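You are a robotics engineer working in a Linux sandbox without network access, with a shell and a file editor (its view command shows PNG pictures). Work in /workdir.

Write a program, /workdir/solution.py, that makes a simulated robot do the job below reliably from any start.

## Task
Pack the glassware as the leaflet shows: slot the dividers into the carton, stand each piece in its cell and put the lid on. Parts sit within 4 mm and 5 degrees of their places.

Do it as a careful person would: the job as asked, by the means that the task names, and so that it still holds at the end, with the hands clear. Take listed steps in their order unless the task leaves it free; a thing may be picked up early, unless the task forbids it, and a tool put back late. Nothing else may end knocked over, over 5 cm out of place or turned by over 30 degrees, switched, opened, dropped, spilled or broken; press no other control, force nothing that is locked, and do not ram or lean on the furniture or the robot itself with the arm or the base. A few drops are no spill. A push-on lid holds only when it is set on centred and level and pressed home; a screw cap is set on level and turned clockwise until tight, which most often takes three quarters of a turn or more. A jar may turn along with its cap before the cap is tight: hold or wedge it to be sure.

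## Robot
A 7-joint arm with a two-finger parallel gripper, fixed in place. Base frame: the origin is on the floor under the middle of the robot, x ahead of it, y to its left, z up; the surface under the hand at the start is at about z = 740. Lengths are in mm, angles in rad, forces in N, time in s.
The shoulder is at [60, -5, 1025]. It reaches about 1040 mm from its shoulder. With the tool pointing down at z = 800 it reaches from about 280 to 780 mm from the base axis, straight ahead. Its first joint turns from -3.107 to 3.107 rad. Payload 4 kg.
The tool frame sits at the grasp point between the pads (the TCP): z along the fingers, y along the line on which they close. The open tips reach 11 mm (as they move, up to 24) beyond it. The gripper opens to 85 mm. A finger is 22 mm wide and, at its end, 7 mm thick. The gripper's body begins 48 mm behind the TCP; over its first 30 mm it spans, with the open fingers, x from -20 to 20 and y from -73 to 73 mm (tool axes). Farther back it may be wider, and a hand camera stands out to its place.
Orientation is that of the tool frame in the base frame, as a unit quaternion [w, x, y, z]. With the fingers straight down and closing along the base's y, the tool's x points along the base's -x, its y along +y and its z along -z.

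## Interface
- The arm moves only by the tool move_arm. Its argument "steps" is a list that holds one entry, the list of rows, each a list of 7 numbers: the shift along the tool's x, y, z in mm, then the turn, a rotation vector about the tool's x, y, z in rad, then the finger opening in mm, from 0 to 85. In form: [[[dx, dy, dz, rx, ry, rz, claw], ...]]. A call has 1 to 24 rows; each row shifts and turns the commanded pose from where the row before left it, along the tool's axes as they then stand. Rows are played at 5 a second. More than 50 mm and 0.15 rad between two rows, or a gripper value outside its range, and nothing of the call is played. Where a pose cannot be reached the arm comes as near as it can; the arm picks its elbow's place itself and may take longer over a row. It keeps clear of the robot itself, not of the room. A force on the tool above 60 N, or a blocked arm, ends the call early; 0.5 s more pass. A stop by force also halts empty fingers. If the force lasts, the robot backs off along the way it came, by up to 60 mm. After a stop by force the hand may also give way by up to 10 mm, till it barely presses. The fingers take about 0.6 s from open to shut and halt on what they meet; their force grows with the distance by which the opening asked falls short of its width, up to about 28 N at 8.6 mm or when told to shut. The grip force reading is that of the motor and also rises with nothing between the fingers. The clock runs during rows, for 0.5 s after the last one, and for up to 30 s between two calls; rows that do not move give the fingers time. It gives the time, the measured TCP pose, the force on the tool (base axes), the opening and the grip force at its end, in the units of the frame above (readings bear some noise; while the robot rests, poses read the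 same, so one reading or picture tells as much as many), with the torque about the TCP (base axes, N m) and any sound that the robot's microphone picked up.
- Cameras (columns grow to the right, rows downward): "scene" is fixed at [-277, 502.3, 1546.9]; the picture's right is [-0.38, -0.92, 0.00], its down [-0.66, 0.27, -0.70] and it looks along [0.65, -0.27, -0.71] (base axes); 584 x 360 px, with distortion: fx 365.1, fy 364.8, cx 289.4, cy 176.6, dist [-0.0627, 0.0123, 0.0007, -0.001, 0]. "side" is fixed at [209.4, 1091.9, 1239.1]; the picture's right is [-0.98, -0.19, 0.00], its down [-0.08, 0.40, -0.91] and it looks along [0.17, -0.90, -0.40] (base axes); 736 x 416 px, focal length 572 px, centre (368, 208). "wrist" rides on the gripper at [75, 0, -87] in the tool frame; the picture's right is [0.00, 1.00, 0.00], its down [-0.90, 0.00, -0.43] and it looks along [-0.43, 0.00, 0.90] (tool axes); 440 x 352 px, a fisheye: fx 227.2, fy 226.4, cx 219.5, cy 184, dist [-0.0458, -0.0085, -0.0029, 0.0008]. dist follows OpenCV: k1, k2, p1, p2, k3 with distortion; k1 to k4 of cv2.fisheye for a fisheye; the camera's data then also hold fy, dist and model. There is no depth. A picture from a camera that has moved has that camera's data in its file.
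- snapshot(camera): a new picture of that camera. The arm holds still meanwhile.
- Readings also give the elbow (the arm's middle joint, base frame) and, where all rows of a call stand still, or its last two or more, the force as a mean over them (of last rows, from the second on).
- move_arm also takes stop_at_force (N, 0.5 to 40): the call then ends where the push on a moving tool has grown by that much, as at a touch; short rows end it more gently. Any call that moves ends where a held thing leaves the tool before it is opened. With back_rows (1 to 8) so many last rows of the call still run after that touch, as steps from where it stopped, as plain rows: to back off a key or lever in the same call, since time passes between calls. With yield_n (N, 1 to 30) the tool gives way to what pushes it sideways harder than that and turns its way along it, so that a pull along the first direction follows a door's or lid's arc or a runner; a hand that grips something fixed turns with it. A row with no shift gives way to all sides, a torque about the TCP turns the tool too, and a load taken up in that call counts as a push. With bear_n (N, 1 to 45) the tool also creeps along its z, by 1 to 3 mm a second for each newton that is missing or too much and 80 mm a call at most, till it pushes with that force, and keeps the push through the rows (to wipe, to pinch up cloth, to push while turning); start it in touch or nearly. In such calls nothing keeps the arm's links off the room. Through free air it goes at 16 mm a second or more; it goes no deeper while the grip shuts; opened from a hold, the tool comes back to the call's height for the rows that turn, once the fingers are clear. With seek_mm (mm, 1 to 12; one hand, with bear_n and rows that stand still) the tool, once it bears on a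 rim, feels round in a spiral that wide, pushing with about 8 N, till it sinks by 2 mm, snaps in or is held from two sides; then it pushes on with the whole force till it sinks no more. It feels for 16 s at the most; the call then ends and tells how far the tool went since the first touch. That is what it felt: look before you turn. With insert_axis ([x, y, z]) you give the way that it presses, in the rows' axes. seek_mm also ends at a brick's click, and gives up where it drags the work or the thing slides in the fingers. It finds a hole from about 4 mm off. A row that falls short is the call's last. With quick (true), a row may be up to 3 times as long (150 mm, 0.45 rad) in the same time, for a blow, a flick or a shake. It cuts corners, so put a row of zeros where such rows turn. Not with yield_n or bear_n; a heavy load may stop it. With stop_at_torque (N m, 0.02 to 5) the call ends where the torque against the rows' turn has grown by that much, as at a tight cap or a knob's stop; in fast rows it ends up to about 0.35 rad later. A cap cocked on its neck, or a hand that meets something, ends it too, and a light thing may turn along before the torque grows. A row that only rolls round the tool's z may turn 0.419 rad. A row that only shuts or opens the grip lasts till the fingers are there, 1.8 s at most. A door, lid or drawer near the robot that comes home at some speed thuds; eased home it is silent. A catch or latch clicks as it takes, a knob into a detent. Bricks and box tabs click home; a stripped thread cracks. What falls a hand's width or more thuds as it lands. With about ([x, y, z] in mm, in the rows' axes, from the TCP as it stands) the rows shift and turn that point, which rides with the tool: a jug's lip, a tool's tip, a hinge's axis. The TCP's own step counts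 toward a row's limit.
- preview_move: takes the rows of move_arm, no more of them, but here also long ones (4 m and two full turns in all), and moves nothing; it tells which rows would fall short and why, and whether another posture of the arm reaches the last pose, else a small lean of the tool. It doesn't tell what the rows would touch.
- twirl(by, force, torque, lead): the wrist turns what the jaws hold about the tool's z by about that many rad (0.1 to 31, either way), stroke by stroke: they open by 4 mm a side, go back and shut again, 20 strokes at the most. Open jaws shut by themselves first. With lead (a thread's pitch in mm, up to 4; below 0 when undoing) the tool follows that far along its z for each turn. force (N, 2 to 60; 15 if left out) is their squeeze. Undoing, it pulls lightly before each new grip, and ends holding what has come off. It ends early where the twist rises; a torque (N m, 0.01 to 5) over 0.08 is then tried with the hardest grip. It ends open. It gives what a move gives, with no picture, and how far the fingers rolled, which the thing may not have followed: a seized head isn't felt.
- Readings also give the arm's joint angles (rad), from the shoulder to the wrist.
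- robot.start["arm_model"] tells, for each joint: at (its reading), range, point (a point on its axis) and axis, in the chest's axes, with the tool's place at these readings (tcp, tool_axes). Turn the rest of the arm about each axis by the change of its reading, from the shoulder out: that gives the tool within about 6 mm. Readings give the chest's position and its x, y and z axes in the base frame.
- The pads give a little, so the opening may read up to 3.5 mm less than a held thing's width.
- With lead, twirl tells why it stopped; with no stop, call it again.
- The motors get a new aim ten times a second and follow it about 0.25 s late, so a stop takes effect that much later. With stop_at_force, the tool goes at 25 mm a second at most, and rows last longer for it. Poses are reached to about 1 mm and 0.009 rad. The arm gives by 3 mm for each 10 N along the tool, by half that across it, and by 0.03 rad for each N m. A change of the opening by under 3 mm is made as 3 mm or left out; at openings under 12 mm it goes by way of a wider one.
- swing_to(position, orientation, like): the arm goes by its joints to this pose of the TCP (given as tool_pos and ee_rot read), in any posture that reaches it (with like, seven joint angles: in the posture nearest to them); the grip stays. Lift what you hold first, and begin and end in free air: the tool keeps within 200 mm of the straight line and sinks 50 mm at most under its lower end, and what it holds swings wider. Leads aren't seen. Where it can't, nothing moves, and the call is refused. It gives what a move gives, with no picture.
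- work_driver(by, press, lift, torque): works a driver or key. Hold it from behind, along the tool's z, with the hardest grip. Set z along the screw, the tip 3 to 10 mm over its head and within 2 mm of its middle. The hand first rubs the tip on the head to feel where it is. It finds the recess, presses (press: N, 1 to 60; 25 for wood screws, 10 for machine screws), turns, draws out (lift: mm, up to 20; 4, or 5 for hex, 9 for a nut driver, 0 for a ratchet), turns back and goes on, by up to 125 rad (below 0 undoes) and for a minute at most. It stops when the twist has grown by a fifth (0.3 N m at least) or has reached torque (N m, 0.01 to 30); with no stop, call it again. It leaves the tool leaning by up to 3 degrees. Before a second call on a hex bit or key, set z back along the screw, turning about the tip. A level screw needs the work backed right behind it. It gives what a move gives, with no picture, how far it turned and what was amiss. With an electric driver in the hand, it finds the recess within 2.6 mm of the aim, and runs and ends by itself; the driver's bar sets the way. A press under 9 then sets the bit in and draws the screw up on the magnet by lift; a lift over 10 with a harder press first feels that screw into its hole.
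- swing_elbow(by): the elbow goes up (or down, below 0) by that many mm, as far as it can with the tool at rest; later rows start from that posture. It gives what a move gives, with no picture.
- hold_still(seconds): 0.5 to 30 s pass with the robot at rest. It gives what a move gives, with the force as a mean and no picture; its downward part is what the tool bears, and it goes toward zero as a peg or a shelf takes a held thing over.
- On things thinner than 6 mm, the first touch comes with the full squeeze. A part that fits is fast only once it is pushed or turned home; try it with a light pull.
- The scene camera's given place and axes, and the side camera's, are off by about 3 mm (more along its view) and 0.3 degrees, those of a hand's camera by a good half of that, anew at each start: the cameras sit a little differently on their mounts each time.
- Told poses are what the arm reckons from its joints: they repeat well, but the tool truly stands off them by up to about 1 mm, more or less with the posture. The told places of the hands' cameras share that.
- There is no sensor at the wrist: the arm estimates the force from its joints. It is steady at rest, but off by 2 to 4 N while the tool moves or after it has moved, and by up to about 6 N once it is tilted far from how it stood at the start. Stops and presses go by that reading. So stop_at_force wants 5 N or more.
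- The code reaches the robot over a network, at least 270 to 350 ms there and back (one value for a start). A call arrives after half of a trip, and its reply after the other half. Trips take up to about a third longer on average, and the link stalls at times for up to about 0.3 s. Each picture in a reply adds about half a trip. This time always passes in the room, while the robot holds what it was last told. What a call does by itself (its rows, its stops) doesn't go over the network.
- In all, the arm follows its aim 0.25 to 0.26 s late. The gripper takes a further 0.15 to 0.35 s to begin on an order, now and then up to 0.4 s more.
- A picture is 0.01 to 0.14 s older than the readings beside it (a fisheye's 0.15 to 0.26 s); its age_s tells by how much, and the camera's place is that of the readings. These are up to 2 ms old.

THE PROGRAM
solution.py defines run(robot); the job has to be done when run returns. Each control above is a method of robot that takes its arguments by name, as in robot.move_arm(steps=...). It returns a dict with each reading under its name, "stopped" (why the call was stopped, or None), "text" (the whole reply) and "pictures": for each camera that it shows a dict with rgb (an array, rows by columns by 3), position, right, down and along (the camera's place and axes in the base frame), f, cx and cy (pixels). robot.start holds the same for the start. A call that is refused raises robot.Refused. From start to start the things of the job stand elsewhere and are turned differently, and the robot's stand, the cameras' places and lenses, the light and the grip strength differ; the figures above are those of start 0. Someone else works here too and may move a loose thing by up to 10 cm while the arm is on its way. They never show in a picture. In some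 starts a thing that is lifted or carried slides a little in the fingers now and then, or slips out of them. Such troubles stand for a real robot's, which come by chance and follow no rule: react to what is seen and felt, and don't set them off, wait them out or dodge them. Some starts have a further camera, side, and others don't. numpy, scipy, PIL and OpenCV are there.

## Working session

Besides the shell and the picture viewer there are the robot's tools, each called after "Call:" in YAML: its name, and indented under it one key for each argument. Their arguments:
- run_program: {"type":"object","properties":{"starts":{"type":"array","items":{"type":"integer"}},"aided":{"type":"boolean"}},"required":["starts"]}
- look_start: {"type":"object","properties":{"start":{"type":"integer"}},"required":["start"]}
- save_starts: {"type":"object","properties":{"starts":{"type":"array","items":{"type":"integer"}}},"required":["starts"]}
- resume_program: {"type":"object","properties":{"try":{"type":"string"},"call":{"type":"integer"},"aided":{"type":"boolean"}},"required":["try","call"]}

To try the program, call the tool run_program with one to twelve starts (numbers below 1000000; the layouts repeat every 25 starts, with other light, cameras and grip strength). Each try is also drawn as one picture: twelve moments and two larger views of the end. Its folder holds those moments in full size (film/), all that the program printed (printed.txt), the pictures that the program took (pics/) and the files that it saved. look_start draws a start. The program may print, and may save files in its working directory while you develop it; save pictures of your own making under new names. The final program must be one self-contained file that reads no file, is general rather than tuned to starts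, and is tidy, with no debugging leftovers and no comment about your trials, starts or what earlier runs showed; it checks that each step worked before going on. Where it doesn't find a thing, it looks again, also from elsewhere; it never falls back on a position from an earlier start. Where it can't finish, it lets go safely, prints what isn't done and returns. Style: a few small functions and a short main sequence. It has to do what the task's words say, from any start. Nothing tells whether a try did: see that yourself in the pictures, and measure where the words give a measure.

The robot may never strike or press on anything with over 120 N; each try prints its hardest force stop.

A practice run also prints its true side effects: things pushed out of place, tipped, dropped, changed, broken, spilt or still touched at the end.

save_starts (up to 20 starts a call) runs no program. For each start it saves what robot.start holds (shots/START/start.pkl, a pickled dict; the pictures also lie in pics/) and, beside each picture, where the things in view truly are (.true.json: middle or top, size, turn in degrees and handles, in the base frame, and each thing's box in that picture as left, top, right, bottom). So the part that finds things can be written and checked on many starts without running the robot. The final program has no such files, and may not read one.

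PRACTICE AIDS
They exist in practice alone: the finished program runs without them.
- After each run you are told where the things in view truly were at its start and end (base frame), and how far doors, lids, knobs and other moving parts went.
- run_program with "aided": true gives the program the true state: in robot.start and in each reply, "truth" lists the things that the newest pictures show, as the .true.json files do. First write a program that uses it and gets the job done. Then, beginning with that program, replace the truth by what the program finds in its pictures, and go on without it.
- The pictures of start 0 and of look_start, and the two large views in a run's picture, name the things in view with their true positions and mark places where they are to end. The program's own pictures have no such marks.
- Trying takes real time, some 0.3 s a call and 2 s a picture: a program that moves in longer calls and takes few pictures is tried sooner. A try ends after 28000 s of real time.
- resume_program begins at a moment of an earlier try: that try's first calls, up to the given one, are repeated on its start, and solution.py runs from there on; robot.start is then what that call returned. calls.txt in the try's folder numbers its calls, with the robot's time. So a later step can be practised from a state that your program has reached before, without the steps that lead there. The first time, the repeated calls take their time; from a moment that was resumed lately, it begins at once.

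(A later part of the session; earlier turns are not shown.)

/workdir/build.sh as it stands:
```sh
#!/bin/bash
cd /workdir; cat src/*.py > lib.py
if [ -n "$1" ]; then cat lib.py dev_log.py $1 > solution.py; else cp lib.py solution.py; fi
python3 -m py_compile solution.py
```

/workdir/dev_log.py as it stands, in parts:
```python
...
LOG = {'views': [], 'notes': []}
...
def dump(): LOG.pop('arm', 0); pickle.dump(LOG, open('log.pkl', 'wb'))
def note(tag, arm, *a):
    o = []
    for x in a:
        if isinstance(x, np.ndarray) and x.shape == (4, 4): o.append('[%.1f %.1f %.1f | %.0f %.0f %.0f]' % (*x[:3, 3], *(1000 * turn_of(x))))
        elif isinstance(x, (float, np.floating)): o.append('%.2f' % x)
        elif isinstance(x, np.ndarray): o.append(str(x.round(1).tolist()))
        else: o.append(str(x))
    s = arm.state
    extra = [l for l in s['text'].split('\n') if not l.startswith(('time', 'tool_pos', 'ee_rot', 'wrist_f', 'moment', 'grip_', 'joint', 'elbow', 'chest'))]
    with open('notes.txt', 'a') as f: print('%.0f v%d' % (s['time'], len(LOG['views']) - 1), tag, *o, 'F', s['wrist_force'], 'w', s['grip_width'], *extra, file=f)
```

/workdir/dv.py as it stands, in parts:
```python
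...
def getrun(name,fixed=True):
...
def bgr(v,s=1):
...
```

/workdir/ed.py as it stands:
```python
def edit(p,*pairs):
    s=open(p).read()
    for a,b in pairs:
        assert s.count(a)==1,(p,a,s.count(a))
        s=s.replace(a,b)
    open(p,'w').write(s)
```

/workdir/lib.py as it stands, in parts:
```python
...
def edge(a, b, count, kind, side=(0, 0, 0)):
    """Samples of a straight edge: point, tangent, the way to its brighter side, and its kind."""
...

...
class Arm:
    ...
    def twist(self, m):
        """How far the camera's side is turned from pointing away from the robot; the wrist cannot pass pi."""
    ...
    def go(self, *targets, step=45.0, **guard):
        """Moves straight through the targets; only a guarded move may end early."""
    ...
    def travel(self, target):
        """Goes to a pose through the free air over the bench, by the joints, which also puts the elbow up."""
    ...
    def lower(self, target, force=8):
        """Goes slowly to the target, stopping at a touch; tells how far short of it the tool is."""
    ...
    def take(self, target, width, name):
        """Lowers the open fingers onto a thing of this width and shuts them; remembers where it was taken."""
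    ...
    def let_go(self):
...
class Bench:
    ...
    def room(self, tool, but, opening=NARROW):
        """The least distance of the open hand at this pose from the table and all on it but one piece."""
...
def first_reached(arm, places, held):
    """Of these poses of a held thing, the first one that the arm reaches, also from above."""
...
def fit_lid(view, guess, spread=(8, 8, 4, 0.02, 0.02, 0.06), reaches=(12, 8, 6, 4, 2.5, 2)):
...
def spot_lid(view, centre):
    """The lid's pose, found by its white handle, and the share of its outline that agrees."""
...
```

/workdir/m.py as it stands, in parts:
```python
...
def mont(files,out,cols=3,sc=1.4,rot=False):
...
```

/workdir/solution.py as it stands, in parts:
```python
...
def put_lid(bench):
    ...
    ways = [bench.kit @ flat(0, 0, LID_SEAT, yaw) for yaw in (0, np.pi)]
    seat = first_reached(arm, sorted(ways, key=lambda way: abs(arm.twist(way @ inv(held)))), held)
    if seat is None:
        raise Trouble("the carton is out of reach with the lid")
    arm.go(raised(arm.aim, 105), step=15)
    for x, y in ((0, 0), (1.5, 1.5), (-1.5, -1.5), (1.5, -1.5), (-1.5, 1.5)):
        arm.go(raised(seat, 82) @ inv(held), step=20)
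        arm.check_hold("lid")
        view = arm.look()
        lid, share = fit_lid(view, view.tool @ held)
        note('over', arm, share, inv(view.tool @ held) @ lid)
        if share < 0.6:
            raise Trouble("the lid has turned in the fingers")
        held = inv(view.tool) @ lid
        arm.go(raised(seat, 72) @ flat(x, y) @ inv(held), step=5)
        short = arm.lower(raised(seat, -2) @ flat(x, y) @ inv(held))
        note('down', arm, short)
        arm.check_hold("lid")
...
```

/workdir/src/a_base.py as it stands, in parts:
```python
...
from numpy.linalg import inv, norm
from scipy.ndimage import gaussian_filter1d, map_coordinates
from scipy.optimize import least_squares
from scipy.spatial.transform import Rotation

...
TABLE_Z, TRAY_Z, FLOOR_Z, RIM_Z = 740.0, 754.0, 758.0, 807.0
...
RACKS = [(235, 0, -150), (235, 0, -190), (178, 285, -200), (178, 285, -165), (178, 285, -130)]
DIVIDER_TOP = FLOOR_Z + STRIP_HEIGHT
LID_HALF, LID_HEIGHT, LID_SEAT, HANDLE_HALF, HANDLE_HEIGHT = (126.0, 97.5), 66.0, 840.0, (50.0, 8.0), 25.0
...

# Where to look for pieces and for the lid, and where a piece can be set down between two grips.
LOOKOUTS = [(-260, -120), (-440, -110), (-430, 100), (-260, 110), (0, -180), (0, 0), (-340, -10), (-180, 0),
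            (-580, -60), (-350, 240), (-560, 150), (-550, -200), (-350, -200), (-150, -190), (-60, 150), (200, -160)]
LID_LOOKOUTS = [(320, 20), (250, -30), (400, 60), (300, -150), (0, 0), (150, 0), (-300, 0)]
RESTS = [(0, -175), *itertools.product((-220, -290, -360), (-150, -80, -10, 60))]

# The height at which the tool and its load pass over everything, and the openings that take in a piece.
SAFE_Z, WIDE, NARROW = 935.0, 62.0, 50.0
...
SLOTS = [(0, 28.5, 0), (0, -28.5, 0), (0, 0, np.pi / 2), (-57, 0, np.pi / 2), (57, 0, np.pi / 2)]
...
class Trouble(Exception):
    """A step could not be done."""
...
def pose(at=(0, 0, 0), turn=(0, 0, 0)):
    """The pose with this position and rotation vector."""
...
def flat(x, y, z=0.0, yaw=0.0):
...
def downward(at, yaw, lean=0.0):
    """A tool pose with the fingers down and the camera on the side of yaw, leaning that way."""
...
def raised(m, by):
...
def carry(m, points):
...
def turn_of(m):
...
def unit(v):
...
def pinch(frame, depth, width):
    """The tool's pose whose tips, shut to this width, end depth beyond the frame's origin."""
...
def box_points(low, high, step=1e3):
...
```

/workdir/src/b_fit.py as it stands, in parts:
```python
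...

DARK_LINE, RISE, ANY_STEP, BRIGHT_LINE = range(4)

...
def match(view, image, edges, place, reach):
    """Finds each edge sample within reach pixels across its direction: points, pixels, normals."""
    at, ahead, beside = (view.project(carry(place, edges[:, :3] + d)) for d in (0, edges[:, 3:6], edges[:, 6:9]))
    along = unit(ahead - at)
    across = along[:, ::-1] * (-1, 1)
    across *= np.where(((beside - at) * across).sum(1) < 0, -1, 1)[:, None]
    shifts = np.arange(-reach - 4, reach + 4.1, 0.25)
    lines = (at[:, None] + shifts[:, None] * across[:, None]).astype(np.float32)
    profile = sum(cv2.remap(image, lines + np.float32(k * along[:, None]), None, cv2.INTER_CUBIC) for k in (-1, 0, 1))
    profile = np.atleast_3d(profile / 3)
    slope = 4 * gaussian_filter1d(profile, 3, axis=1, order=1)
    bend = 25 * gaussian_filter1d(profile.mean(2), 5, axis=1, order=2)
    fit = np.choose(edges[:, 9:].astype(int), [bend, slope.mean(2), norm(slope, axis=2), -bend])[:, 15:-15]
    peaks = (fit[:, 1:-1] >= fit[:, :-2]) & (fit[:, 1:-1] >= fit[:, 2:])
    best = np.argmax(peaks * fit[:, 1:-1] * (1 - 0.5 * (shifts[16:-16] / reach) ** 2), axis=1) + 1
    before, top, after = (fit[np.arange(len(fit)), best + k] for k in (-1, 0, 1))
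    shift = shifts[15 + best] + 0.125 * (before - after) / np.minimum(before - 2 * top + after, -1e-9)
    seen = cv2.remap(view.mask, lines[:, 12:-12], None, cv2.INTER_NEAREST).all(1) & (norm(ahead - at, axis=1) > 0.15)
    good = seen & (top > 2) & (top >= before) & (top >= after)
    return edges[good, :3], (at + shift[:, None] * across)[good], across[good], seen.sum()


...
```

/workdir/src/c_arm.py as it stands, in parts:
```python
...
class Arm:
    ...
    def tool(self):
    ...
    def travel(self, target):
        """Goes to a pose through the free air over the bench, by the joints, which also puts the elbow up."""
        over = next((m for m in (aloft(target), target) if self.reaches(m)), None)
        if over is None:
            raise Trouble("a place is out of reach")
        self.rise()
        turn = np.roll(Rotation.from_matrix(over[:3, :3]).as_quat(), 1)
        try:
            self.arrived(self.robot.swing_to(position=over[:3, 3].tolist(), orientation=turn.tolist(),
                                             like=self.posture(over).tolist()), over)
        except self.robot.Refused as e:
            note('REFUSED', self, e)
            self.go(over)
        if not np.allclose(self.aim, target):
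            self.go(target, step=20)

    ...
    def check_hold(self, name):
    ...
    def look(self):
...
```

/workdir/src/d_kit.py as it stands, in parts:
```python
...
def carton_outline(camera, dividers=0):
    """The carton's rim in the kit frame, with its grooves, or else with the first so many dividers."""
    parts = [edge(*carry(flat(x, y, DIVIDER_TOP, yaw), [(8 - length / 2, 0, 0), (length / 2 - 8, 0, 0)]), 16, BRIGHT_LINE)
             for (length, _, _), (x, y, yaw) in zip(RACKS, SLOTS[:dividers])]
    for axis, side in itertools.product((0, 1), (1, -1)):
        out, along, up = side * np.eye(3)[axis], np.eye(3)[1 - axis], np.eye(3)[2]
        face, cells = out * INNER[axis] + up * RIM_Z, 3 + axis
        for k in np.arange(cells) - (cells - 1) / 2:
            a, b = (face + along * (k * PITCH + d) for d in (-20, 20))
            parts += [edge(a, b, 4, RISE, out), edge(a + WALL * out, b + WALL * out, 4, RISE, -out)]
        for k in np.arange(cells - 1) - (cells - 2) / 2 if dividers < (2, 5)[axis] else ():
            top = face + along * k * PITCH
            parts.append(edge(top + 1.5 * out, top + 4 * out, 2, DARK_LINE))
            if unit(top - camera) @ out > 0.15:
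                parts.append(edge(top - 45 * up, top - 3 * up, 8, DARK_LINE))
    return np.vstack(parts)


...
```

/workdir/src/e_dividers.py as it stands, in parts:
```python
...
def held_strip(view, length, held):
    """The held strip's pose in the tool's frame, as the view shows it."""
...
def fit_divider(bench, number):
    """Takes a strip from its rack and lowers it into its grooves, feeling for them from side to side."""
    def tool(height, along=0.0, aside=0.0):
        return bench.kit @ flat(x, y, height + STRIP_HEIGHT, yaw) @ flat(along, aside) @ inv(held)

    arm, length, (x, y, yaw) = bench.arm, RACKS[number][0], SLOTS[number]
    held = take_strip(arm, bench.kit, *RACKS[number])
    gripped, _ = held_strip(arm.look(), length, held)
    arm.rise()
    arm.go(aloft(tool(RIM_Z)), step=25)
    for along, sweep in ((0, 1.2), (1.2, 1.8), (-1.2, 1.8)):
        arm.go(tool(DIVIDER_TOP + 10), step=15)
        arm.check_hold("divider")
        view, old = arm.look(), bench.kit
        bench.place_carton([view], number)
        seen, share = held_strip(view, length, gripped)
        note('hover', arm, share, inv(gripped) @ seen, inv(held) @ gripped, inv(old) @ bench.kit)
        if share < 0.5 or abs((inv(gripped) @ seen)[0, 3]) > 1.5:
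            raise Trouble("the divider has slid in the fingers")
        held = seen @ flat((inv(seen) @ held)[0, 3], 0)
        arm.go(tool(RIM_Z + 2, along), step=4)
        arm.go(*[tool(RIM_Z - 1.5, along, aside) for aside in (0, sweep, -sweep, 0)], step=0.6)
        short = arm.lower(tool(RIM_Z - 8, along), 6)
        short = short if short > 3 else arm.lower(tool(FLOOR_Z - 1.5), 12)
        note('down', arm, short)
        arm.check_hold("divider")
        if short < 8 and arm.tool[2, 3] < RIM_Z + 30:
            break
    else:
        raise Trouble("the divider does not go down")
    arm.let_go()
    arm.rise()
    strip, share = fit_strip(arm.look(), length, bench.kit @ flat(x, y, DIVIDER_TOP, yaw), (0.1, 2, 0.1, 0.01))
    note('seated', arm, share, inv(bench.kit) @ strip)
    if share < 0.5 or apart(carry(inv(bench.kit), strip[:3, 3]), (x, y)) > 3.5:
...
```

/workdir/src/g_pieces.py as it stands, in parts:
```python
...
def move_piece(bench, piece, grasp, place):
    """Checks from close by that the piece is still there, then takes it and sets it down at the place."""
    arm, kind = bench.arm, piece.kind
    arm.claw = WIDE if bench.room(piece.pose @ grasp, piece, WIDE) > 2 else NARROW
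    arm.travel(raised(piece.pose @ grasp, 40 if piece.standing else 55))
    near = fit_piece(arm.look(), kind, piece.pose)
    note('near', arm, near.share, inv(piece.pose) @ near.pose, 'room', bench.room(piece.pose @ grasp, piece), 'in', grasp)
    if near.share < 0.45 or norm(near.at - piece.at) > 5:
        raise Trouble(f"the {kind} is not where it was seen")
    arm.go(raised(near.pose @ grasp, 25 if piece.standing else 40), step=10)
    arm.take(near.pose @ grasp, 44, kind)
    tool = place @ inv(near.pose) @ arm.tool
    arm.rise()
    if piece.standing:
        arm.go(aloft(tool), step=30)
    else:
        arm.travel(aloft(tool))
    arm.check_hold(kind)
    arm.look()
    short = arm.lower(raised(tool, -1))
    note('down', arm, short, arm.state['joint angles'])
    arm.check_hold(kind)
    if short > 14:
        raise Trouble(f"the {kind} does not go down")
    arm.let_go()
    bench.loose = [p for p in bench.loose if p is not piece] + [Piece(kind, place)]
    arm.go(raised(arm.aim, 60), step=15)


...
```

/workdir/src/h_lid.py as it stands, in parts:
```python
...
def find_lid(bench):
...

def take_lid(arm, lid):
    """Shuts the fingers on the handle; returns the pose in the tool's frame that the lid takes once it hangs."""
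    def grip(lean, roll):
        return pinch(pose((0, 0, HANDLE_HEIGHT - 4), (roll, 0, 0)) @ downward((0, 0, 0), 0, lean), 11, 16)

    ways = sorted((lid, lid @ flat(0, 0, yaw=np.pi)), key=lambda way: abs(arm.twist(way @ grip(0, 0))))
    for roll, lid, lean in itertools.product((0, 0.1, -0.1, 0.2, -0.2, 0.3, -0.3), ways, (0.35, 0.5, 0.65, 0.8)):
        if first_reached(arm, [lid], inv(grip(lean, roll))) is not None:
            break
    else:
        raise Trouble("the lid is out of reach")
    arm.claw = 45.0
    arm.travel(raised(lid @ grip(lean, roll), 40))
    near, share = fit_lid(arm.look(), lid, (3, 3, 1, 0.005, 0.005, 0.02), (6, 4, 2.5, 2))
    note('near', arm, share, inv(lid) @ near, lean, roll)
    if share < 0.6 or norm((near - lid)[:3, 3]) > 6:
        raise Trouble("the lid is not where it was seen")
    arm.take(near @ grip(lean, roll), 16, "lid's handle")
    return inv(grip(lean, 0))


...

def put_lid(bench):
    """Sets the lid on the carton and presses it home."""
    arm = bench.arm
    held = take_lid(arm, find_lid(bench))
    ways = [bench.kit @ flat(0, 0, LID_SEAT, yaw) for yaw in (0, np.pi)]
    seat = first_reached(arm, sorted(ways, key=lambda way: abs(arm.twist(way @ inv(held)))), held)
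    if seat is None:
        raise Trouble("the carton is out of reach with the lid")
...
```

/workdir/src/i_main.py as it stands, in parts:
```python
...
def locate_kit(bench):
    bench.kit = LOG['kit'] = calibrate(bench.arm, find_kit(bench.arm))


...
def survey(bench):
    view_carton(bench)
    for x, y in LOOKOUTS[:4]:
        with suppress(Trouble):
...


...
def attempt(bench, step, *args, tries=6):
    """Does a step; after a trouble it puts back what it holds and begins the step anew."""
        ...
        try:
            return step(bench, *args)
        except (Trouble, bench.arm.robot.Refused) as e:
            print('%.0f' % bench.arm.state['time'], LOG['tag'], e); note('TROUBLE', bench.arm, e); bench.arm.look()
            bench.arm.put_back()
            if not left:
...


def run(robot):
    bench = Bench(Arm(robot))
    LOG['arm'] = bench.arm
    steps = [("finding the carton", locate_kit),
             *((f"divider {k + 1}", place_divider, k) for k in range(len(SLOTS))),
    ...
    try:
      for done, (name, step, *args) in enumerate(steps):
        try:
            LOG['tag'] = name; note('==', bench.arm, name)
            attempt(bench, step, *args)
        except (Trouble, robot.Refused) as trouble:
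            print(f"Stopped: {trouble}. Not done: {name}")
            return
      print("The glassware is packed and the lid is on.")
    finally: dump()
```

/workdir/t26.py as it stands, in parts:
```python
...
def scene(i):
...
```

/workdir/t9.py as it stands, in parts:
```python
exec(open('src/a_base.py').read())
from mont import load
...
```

```bash
cd /workdir && python3 - <<'E'
from ed import edit
edit('src/e_dividers.py',
('''    gripped, _ = held_strip(arm.look(), length, held)
''','''    gripped, _ = held_strip(arm.look(), length, held)
    held = gripped @ flat(0.3 * (inv(gripped) @ held)[0, 3], 0)
'''),
('''        view, old = arm.look(), bench.kit
''','''        view = arm.look()
'''),
('''        seen, share = held_strip(view, length, gripped)
        note('hover', arm, share, inv(gripped) @ seen, inv(held) @ gripped, inv(old) @ bench.kit)
        if share < 0.5 or abs((inv(gripped) @ seen)[0, 3]) > 1.5:
            raise Trouble("the divider has slid in the fingers")
        held = seen @ flat((inv(seen) @ held)[0, 3], 0)
''','''        seen, share = held_strip(view, length, held)
        note('hover', arm, share, inv(held) @ seen)
        if share > 0.5:
            held = seen @ flat((inv(seen) @ held)[0, 3], 0)
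'''),
('''        if short < 8 and arm.tool[2, 3] < RIM_Z + 30:''','''        if short < 15 and arm.tool[2, 3] < RIM_Z + 30:'''))
edit('src/a_base.py',
('''LOOKOUTS = [(-260, -120), (-440, -110), (-430, 100), (-260, 110), (0, -180), (0, 0), (-340, -10), (-180, 0),
            (-580, -60), (-350, 240), (-560, 150), (-550, -200), (-350, -200), (-150, -190), (-60, 150), (200, -160)]''',
'''LOOKOUTS = [(-230, -170), (-430, -130), (-430, 100), (-260, 110), (-230, -30), (0, -180), (0, 0), (-340, -10),
            (-580, -60), (-350, 240), (-560, 150), (-550, -200), (-350, -200), (-150, -190), (-60, 150), (200, -160)]'''),
('from scipy.ndimage import gaussian_filter1d, map_coordinates\nfrom scipy.optimize import least_squares\n','from scipy.ndimage import gaussian_filter1d\n'))
edit('src/b_fit.py',
('DARK_LINE, RISE, ANY_STEP, BRIGHT_LINE = range(4)','DARK_LINE, RISE, BRIGHT_LINE = range(3)'),
('''    profile = np.atleast_3d(profile / 3)
    slope = 4 * gaussian_filter1d(profile, 3, axis=1, order=1)
    bend = 25 * gaussian_filter1d(profile.mean(2), 5, axis=1, order=2)
    fit = np.choose(edges[:, 9:].astype(int), [bend, slope.mean(2), norm(slope, axis=2), -bend])[:, 15:-15]
''','''    slope = 4 * gaussian_filter1d(profile / 3, 3, axis=1, order=1)
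    bend = 25 * gaussian_filter1d(profile / 3, 5, axis=1, order=2)
    fit = np.choose(edges[:, 9:].astype(int), [bend, slope, -bend])[:, 15:-15]
'''))
edit('src/c_arm.py',
('''        except self.robot.Refused as e:
            note('REFUSED', self, e)
''','''        except self.robot.Refused:
            note('REFUSED', self)
'''))
edit('src/g_pieces.py',
('''    arm.check_hold(kind)
    arm.look()
''','''    arm.check_hold(kind)
'''))
edit('src/i_main.py',
("bench.kit = LOG['kit'] = calibrate","bench.kit = calibrate"),
("LOOKOUTS[:4]","LOOKOUTS[:5]"),
('''        except (Trouble, bench.arm.robot.Refused) as e:
            print('%.0f' % bench.arm.state['time'], LOG['tag'], e); note('TROUBLE', bench.arm, e); bench.arm.look()
''','''        except (Trouble, bench.arm.robot.Refused):
            note('TROUBLE', bench.arm)
'''),
("    LOG['arm'] = bench.arm\n",""),
('''    try:
      for done, (name, step, *args) in enumerate(steps):
        try:
            LOG['tag'] = name; note('==', bench.arm, name)
            attempt(bench, step, *args)
        except (Trouble, robot.Refused) as trouble:
            print(f"Stopped: {trouble}. Not done: {name}")
            return
      print("The glassware is packed and the lid is on.")
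    finally: dump()
''','''    for done, (name, step, *args) in enumerate(steps):
        note('==', bench.arm, name, bench)
        try:
            attempt(bench, step, *args)
        except (Trouble, robot.Refused) as trouble:
            print(f"Stopped because {trouble}. Not done:", ", ".join(left[0] for left in steps[done:]))
            return
    print("The glassware is packed and the lid is on.")
'''))
edit('dev_log.py',
('''def note(tag, arm, *a):
    o = []
''','''_run = run
def run(robot):
    try: _run(robot)
    finally: dump()
def note(tag, arm, *a):
    import sys
    o = []
    if tag == '==':
        LOG['tag'] = a[0]
        if a[1].kit is not None: LOG.setdefault('kit', a[1].kit)
        a = a[:1]
    if tag == 'TROUBLE':
        a = (sys.exc_info()[1],); print('%.0f' % arm.state['time'], LOG.get('tag'), *a); arm.look()
'''))
E
cat > final.sh <<'E'
#!/bin/bash
# builds the clean solution.py
cd /workdir; cat src/*.py | grep -vE '^\s*(if [^:]*: )?note\(' > solution.py
python3 -m py_compile solution.py; grep -nE 'note\(|LOG|dump' solution.py; awk 'length>120{print FILENAME": "FNR" "length}' solution.py; wc -l solution.py
E
chmod +x final.sh; ./final.sh; python3 -m pyflakes solution.py 2>&1 | head; ./build.sh x_none.py
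```

```text
solution.py: 479 122
1113 solution.py
python3.13: No module named pyflakes
```

```bash
cd /workdir && python3 - <<'E'
from ed import edit
edit('src/d_kit.py',
('''    parts = [edge(*carry(flat(x, y, DIVIDER_TOP, yaw), [(8 - length / 2, 0, 0), (length / 2 - 8, 0, 0)]), 16, BRIGHT_LINE)
             for (length, _, _), (x, y, yaw) in zip(RACKS, SLOTS[:dividers])]
''','''    parts = [edge(*carry(flat(x, y, DIVIDER_TOP, yaw), np.outer((-1, 1), (length / 2 - 8, 0, 0))), 16, BRIGHT_LINE)
             for (length, _, _), (x, y, yaw) in zip(RACKS, SLOTS[:dividers])]
'''))
E
./build.sh x_none.py; cat > t53.py <<'E'
exec(open('/workdir/t26.py').read().split("\nif __name__")[0])
import os,re
for name in sorted(os.path.basename(d) for d in glob.glob('runs/016_*')):
    L,V=getrun(name); K=L['kit']; o=[]
    for l in open(f'runs/{name}/notes.txt'):
        w=l.split(); v=V[int(w[1][1:])]
        if w[2]=='lid':
            lid,s=spot_lid(v,(v.tool@pose((0,0,230)))[:3,3]); o.append('lid %s>%.2f %s'%(w[3],s,carry(inv(K),lid[:3,3]).round(1)))
            last=lid
        if w[2]=='over':
            g=v.tool@inv(pinch(pose((0, 0, HANDLE_HEIGHT - 4)) @ downward((0, 0, 0), 0, 0.35), 11, 16))
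            lid,s=fit_lid(v,g); o.append('over %s>%.2f %s / %s'%(w[3],s,' '.join(w[4:11]),np.r_[(inv(g)@lid)[:3,3].round(1),(1000*turn_of(inv(g)@lid)).round()]))
        if w[2]=='end':
            lid,s=fit_lid(v,K@flat(0,0,840)); o.append('end %s>%.2f'%(w[3],s))
    print(name,*o,sep='\n    ')
E
python3 t53.py
```

```text
016_start117
    lid 1.00>1.00 [344.6  42.2 820.2]
    lid 1.00>1.00 [344.6  55.6 819.8]
    over 0.64>0.61 [-7.7 -4.5 21.5 | 151 125 -111] / [ 20.7   6.3  15.   14.  298.   -8. ]
    over 0.71>0.02 [-4.8 -8.4 -2.4 | -61 28 111] / [ 0.8 12.7  2.7  6.  -2.  12. ]
    over 0.96>0.29 [12.4 9.9 -15.2 | -77 80 -19] / [ -1.    3.5  -0.2  -2.   17.  273. ]
    end 0.92>0.82
016_start120
    lid 1.00>0.98 [324.7  37.1 819.7]
    lid 1.00>1.00 [327.5  36.2 819.5]
    over 1.00>0.07 [0.5 -0.2 -1.3 | -2 1 2] / [-5.9  1.2 -7.5  0.  21.  61. ]
    end 0.93>0.96
016_start206
    lid 1.00>1.00 [361.9  79.6 817.2]
    lid 1.00>1.00 [362.7  80.3 817.3]
    over 0.65>0.10 [3.3 -15.6 3.4 | 156 105 -99] / [  -9.7   15.8   23.1   11.     6.  -249. ]
    over 0.98>0.13 [-6.1 14.5 -4.4 | -138 -40 92] / [  3.1  -1.6   4.1   5.    7.  -76. ]
    end 0.94>0.97
016_start316
    lid 1.00>1.00 [289.7   5.5 820.9]
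    lid 1.00>0.99 [289.9  12.  820.5]
    lid 1.00>0.97 [290.2  11.9 820.3]
    lid 1.00>0.97 [289.8  11.6 820.4]
    lid 1.00>0.98 [290.   11.6 820.6]
    lid 1.00>0.94 [290.2  11.4 820.3]
    over 0.96>0.88 [0.7 0.2 -0.5 | -1 -1 3] / [ 1.   0.6 -0.7 -4.   0.   2. ]
    end 0.95>0.94
016_start408
    lid 0.98>0.91 [275.6   5.7 820.4]
    lid 1.00>0.95 [275.9  15.2 819.7]
    over 0.96>0.96 [0.3 0.2 -0.4 | -4 -1 -5] / [ 0.5  0.5 -0.5 -7.   1.  -6. ]
    end 0.94>0.96
016_start418
    lid 1.00>1.00 [329.7  58.9 820.6]
    lid 1.00>1.00 [330.2  58.7 820.2]
    over 1.00>0.92 [0.2 0.4 -0.1 | -4 -0 0] / [ 0.3  0.7 -0.2 -7.  -0.   0. ]
    end 0.95>0.92
016_start511
    lid 0.98>0.98 [290.4   5.9 821.3]
    lid 0.99>0.99 [290.1  14.1 820.6]
    over 0.98>0.31 [0.6 -0.3 -0.4 | -2 3 -2] / [-0.5 -0.7 -2.1 -2.  58.  62. ]
    end 0.97>0.95
016_start615
    lid 1.00>0.96 [289.4   6.8 821.1]
    lid 1.00>0.98 [289.5  17.1 819.3]
    over 0.98>0.79 [0.1 0.0 -0.8 | -1 1 1] / [ -1.4   2.3  -1.  -32.  -20.  -15. ]
    end 0.93>0.97
016_start704
    lid 1.00>1.00 [330.3  70.5 820.6]
    lid 1.00>1.00 [329.9  70.3 819.3]
    over 0.98>0.92 [-0.3 -0.0 0.2 | 0 -1 -3] / [ -3.5   0.1   0.2   1.  147.   -3. ]
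    end 0.95>0.96
016_start807
    lid 0.98>0.91 [388.2  36.9 817.8]
    lid 0.98>0.88 [389.   73.  816.7]
    over 1.00>0.24 [0.5 -0.1 -5.5 | 6 -19 -3] / [ -6.9   0.6  -4.8  11.   -2.  106. ]
    end 0.96>0.97
```

```bash
cd /workdir && for r in 016_start117 016_start206; do grep -n -A12 "== the lid" runs/$r/notes.txt | cut -c1-150; done; cat > t54.py <<'E'
exec(open('/workdir/t26.py').read().split("\nif __name__")[0])
ims=[]
for name in ['016_start117','016_start206']:
    L,V=getrun(name)
    for l in open(f'runs/{name}/notes.txt'):
        w=l.split(); v=V[int(w[1][1:])]
        if w[2]=='over':
            ims.append(bgr(v)); print(name,v.n,[t for t in v.e['truth'] if 'lid' in t['name']])
m.mont(ims,'v/a.png',3,1.0)
E
python3 t54.py
```

```text
123:772 v89 == the lid F [0.3, 1.1, 0.6] w 85.2
124-781 v90 lid 1.00 [345.5 54.7 819.3 | -2 5 1791] F [1.3, 1.1, 2.0] w 85.2
125-789 v91 near 1.00 [0.7 -0.3 0.0 | -4 1 1] 0.65 -0.30 F [1.1, -0.1, 4.1] w 45.3
126-801 v92 over 0.64 [-7.7 -4.5 21.5 | 151 125 -111] F [2.3, 2.9, 3.0] w 18.3
127-806 v92 SHORT [42.3 9.9 -42.6 | 12 -4 8] stopped in row 6: the force on the tool changed by as much as was asked; the commanded pose now lies on t
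128-806 v92 down 60.81 F [3.4, 2.6, 2.3] w 16.8 stopped in row 6: the force on the tool changed by as much as was asked; the commanded pose now lies o
129-808 v93 over 0.71 [-4.8 -8.4 -2.4 | -61 28 111] F [1.3, 2.2, 0.1] w 16.8
130-812 v93 SHORT [34.4 4.1 -34.5 | -10 1 -5] stopped in row 9: the force on the tool changed by as much as was asked; the commanded pose now lies on 
131-812 v93 down 48.94 F [2.7, 2.7, 1.4] w 15.9 stopped in row 9: the force on the tool changed by as much as was asked; the commanded pose now lies o
132-813 v94 over 0.96 [12.4 9.9 -15.2 | -77 80 -19] F [2.2, 2.4, -0.6] w 15.9
133-820 v94 down 1.82 F [2.1, 0.2, 5.5] w 15.9
134-822 v94 SHORT [10.7 0.2 -7.6 | 4 13 2] stopped in row 3: the force on the tool changed by as much as was asked; the commanded pose now lies on the
135-833 v95 end 0.92 [-1.0 -1.4 -0.6 | 8 6 -1] F [0.9, 0.9, 1.0] w 85.2 mean force: [0.84, 0.87, 0.97]
143:911 v108 == the lid F [1.2, -1.9, -0.6] w 85.1
144-919 v109 lid 1.00 [362.5 80.9 817.0 | -5 79 1638] F [1.2, -0.2, 0.0] w 85.1
145-927 v110 near 1.00 [0.9 0.1 0.6 | -0 -1 -0] 0.80 -0.30 F [0.1, 0.8, -1.7] w 45.2
146-939 v111 over 0.65 [3.3 -15.6 3.4 | 156 105 -99] F [1.3, 1.9, -3.2] w 18.2
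147-945 v111 SHORT [37.2 5.6 -30.7 | -5 2 11] stopped in row 9: the force on the tool changed by as much as was asked; the commanded pose now lies on 
148-945 v111 down 48.50 F [4.2, 2.4, -3.7] w 16.0 stopped in row 9: the force on the tool changed by as much as was asked; the commanded pose now lies
149-946 v112 over 0.98 [-6.1 14.5 -4.4 | -138 -40 92] F [0.8, 0.0, -5.3] w 16.0
150-953 v112 down 2.70 F [1.6, -1.0, -0.9] w 16.0
151-955 v112 SHORT [10.0 2.4 -9.1 | 6 7 -7] stopped in row 3: the force on the tool changed by as much as was asked; the commanded pose now lies on th
152-965 v113 end 0.94 [0.2 0.2 -0.2 | 1 -1 8] F [0.1, 0.1, -2.2] w 85.1 mean force: [0.04, 0.16, -2.23]
016_start117 92 []
016_start117 93 []
016_start117 94 []
016_start206 111 []
016_start206 112 []
```

View /workdir/v/a.png

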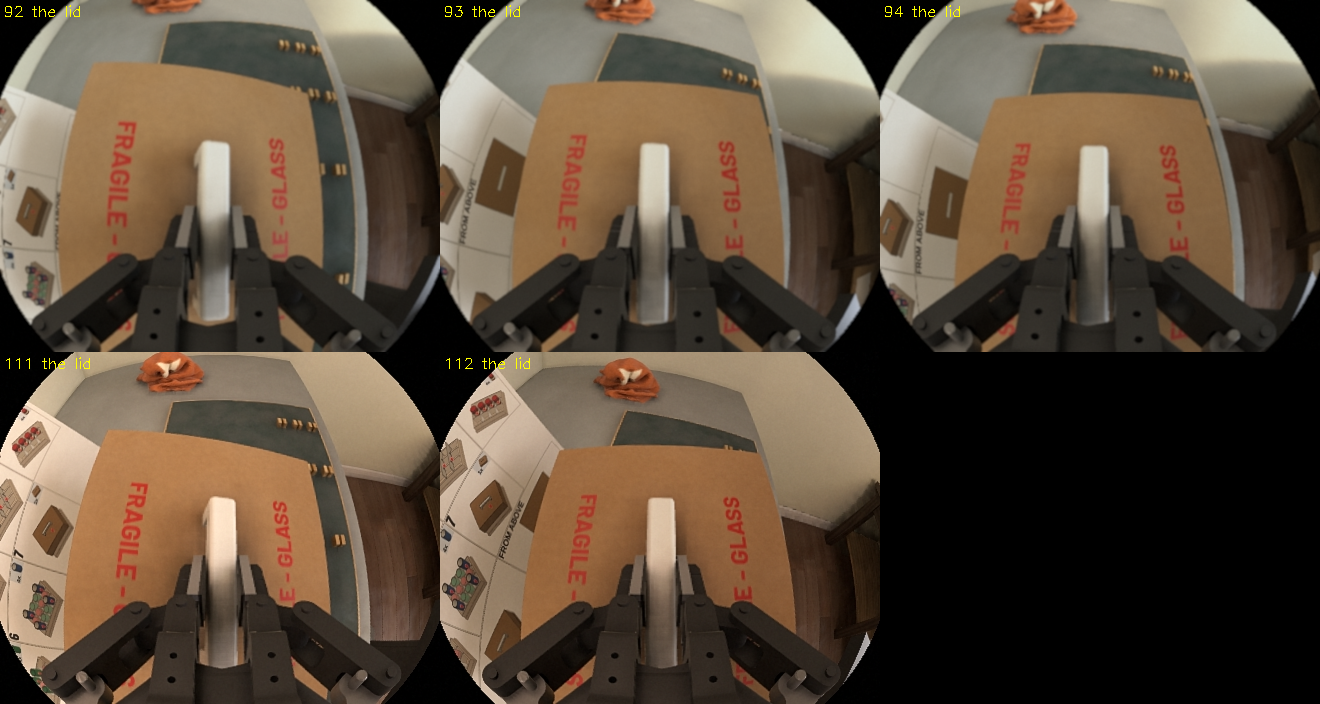

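```bash
cd /workdir && cat > t55.py <<'E'
exec(open('/workdir/t26.py').read().split("\nif __name__")[0])
import os,re
seen=set()
def grip(lean, roll):
    return pinch(pose((0, 0, HANDLE_HEIGHT - 4), (roll, 0, 0)) @ downward((0, 0, 0), 0, lean), 11, 16)
for d in sorted(glob.glob('runs/01[1-6]_*'))[::-1]:
    i=int(d.split('start')[-1])%25
    if i in seen or not os.path.exists(d+'/notes.txt'): continue
    ls=[l for l in open(d+'/notes.txt') if l.split()[2:3]==['lid'] and '[' in l.split('F')[0]]
    if not ls: continue
    seen.add(i); x=[float(t) for t in re.findall(r'-?[\d.]+',ls[-1].split('[')[1].split(']')[0])]
    a,K,F=scene(i); lid=K@pose(x[:3],np.array(x[3:])/1000)
    def ok(lid,leans=(0.35,0.5,0.65,0.8)):
        return [l for l in leans for w in (lid,lid@flat(0,0,yaw=np.pi)) if first_reached(a,[w],inv(grip(l,0))) is not None]
    o=[]
    for way in ((-1,0),(0,-1),tuple(-unit(carry(inv(K),lid[:3,3])[:2]-carry(inv(K),(60,0,0))[:2]))):
        o.append(next((s for s in range(0,200,10) if ok(K@flat(way[0]*s,way[1]*s)@inv(K)@lid)),None))
    print(i,x,'r=%.0f'%norm(lid[:2,3]),'robot',carry(inv(K),(60,0,0))[:2].round(),ok(lid),o)
for i in range(25):
    a,K,F=scene(i); print(i,carry(inv(K),(60,0,0))[:2].round(),end='; ')
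E
python3 t55.py
```

```text
7 [389.0, 69.6, 816.2, -85.0, 2.0, -1705.0] r=848 robot [-220. -460.] [0.65, 0.8] [0, 0, 0]
4 [329.5, 72.3, 819.1, -5.0, 4.0, 1627.0] r=845 robot [-178. -527.] [0.5, 0.65, 0.8] [0, 0, 0]
15 [288.4, 18.1, 820.2, 6.0, 4.0, 3138.0] r=707 robot [-170. -460.] [0.35, 0.5, 0.65, 0.8] [0, 0, 0]
11 [290.0, 12.9, 820.5, 0.0, 11.0, 3138.0] r=824 robot [-128. -627.] [0.5, 0.65, 0.8] [0, 0, 0]
18 [331.1, 56.7, 819.4, -4.0, 6.0, 1606.0] r=798 robot [-220. -460.] [0.35, 0.5, 0.65, 0.8] [0, 0, 0]
8 [276.2, 14.7, 820.5, 1.0, 9.0, 3052.0] r=806 robot [-178. -578.] [0.35, 0.5, 0.65, 0.8] [0, 0, 0]
16 [290.5, 10.7, 820.2, 3.0, 15.0, 3134.0] r=807 robot [-228. -528.] [0.35, 0.5, 0.65, 0.8] [0, 0, 0]
6 [362.5, 80.9, 817.0, -5.0, 79.0, 1638.0] r=944 robot [-228. -577.] [] [60, 80, 50]
20 [327.8, 34.4, 819.4, -1.0, 4.0, 1601.0] r=886 robot [-278. -527.] [0.8] [0, 0, 0]
17 [345.5, 54.7, 819.3, -2.0, 5.0, 1791.0] r=913 robot [-278. -527.] [] [60, 120, 50]
19 [329.4, 88.0, 819.9, -5.0, 3.0, 1574.0] r=857 robot [-178. -527.] [0.5, 0.65, 0.8] [0, 0, 0]
5 [-1.7, -0.2, 839.9, 3.0, -4.0, 3139.0] r=657 robot [-178. -578.] [0.35, 0.35, 0.5, 0.5, 0.65, 0.65, 0.8, 0.8] [0, 0, 0]
22 [290.1, 4.4, 820.0, -1.0, -4.0, -3139.0] r=806 robot [-178. -578.] [0.35, 0.5, 0.65, 0.8] [0, 0, 0]
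23 [290.4, 11.2, 820.3, -5.0, 6.0, 3136.0] r=878 robot [-278. -578.] [0.65, 0.8] [0, 0, 0]
3 [0.2, -0.9, 840.6, 9.0, -5.0, 3135.0] r=697 robot [-278. -578.] [0.35, 0.35, 0.5, 0.65, 0.8] [0, 0, 0]
13 [349.6, 7.4, 820.1, -10.0, -7.0, -3131.0] r=923 robot [-328. -527.] [0.8] [0, 0, 0]
2 [289.6, 4.4, 819.8, 5.0, 5.0, 3142.0] r=845 robot [-177. -627.] [0.65, 0.8] [0, 0, 0]
0 [-128. -527.]; 1 [-310. -520.]; 2 [-177. -627.]; 3 [-278. -578.]; 4 [-178. -527.]; 5 [-178. -578.]; 6 [-228. -577.]; 7 [-220. -460.]; 8 [-178. -578.]; 9 [-128. -527.]; 10 [-228. -577.]; 11 [-128. -627.]; 12 [-260. -520.]; 13 [-328. -527.]; 14 [-228. -577.]; 15 [-170. -460.]; 16 [-228. -528.]; 17 [-278. -527.]; 18 [-220. -460.]; 19 [-178. -527.]; 20 [-278. -527.]; 21 [-370. -460.]; 22 [-178. -578.]; 23 [-278. -578.]; 24 [-220. -460.]; 
```

```bash
cd /workdir && python3 - <<'E'
from ed import edit
edit('src/h_lid.py',
('''def take_lid(arm, lid):
    """Shuts the fingers on the handle; returns the pose in the tool's frame that the lid takes once it hangs."""
    def grip(lean, roll):
        return pinch(pose((0, 0, HANDLE_HEIGHT - 4), (roll, 0, 0)) @ downward((0, 0, 0), 0, lean), 11, 16)

    ways = sorted((lid, lid @ flat(0, 0, yaw=np.pi)), key=lambda way: abs(arm.twist(way @ grip(0, 0))))
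    for roll, lid, lean in itertools.product((0, 0.1, -0.1, 0.2, -0.2, 0.3, -0.3), ways, (0.35, 0.5, 0.65, 0.8)):
        if first_reached(arm, [lid], inv(grip(lean, roll))) is not None:
            break
    else:
        raise Trouble("the lid is out of reach")
    arm.claw = 45.0
    arm.travel(raised(lid @ grip(lean, roll), 40))
''','''def handle_grasp(lean, roll=0.0):
    return pinch(pose((0, 0, HANDLE_HEIGHT - 4), (roll, 0, 0)) @ downward((0, 0, 0), 0, lean), 11, 16)


def reach_lid(arm, lid):
    """The lid's pose either way round, with the lean and the least roll at which the hand reaches its handle."""
    ways = sorted((lid, lid @ flat(0, 0, yaw=np.pi)), key=lambda way: abs(arm.twist(way @ handle_grasp(0))))
    for roll, way, lean in itertools.product((0, 0.1, -0.1, 0.2, -0.2, 0.3, -0.3), ways, (0.35, 0.5, 0.65, 0.8)):
        if first_reached(arm, [way], inv(handle_grasp(lean, roll))) is not None:
            return way, lean, roll
    raise Trouble("the lid is out of reach")


def take_lid(arm, lid):
    """Shuts the fingers on the handle; returns the pose in the tool's frame that the lid takes once it hangs."""
    lid, lean, roll = reach_lid(arm, lid)
    arm.claw = 45.0
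    arm.travel(raised(lid @ handle_grasp(lean, roll), 40))
'''),
('''    arm.take(near @ grip(lean, roll), 16, "lid's handle")
    return inv(grip(lean, 0))
''','''    arm.take(near @ handle_grasp(lean, roll), 16, "lid's handle")
    return inv(handle_grasp(lean))
'''),
('''def put_lid(bench):
    """Sets the lid on the carton and presses it home."""
    arm = bench.arm
    held = take_lid(arm, find_lid(bench))
''','''def fetch_lid(bench):
    """Takes the lid. One that is too far off for a square grip is first set down as near as there is room."""
    arm, lid = bench.arm, find_lid(bench)
    if reach_lid(arm, lid)[2] != 0:
        corners = carry(inv(bench.kit) @ lid, box_points(-np.r_[LID_HALF, 0], np.r_[LID_HALF, 0]))
        shift = pose(bench.kit[:3, :2] @ np.minimum(LID_ROOM - corners.min(0)[:2], 0))
        take_lid(arm, lid)
        arm.go(raised(arm.source, 45), raised(shift @ arm.source, 45), step=10)
        arm.lower(shift @ arm.source)
        arm.let_go()
        lid = find_lid(bench)
    return take_lid(arm, lid)


def put_lid(bench):
    """Sets the lid on the carton and presses it home."""
    arm, held = bench.arm, fetch_lid(bench)
'''))
edit('src/a_base.py',
('''RESTS = [(0, -175), *itertools.product((-220, -290, -360), (-150, -80, -10, 60))]
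''','''RESTS = [(0, -175), *itertools.product((-220, -290, -360), (-150, -80, -10, 60))]
LID_ROOM = (155, -108)
'''),
('# Where to look for pieces and for the lid, and where a piece can be set down between two grips.','# Where to look for pieces and for the lid, and where they can be set down between two grips.'))
E
./build.sh x_none.py
```

```text
(no output)
```

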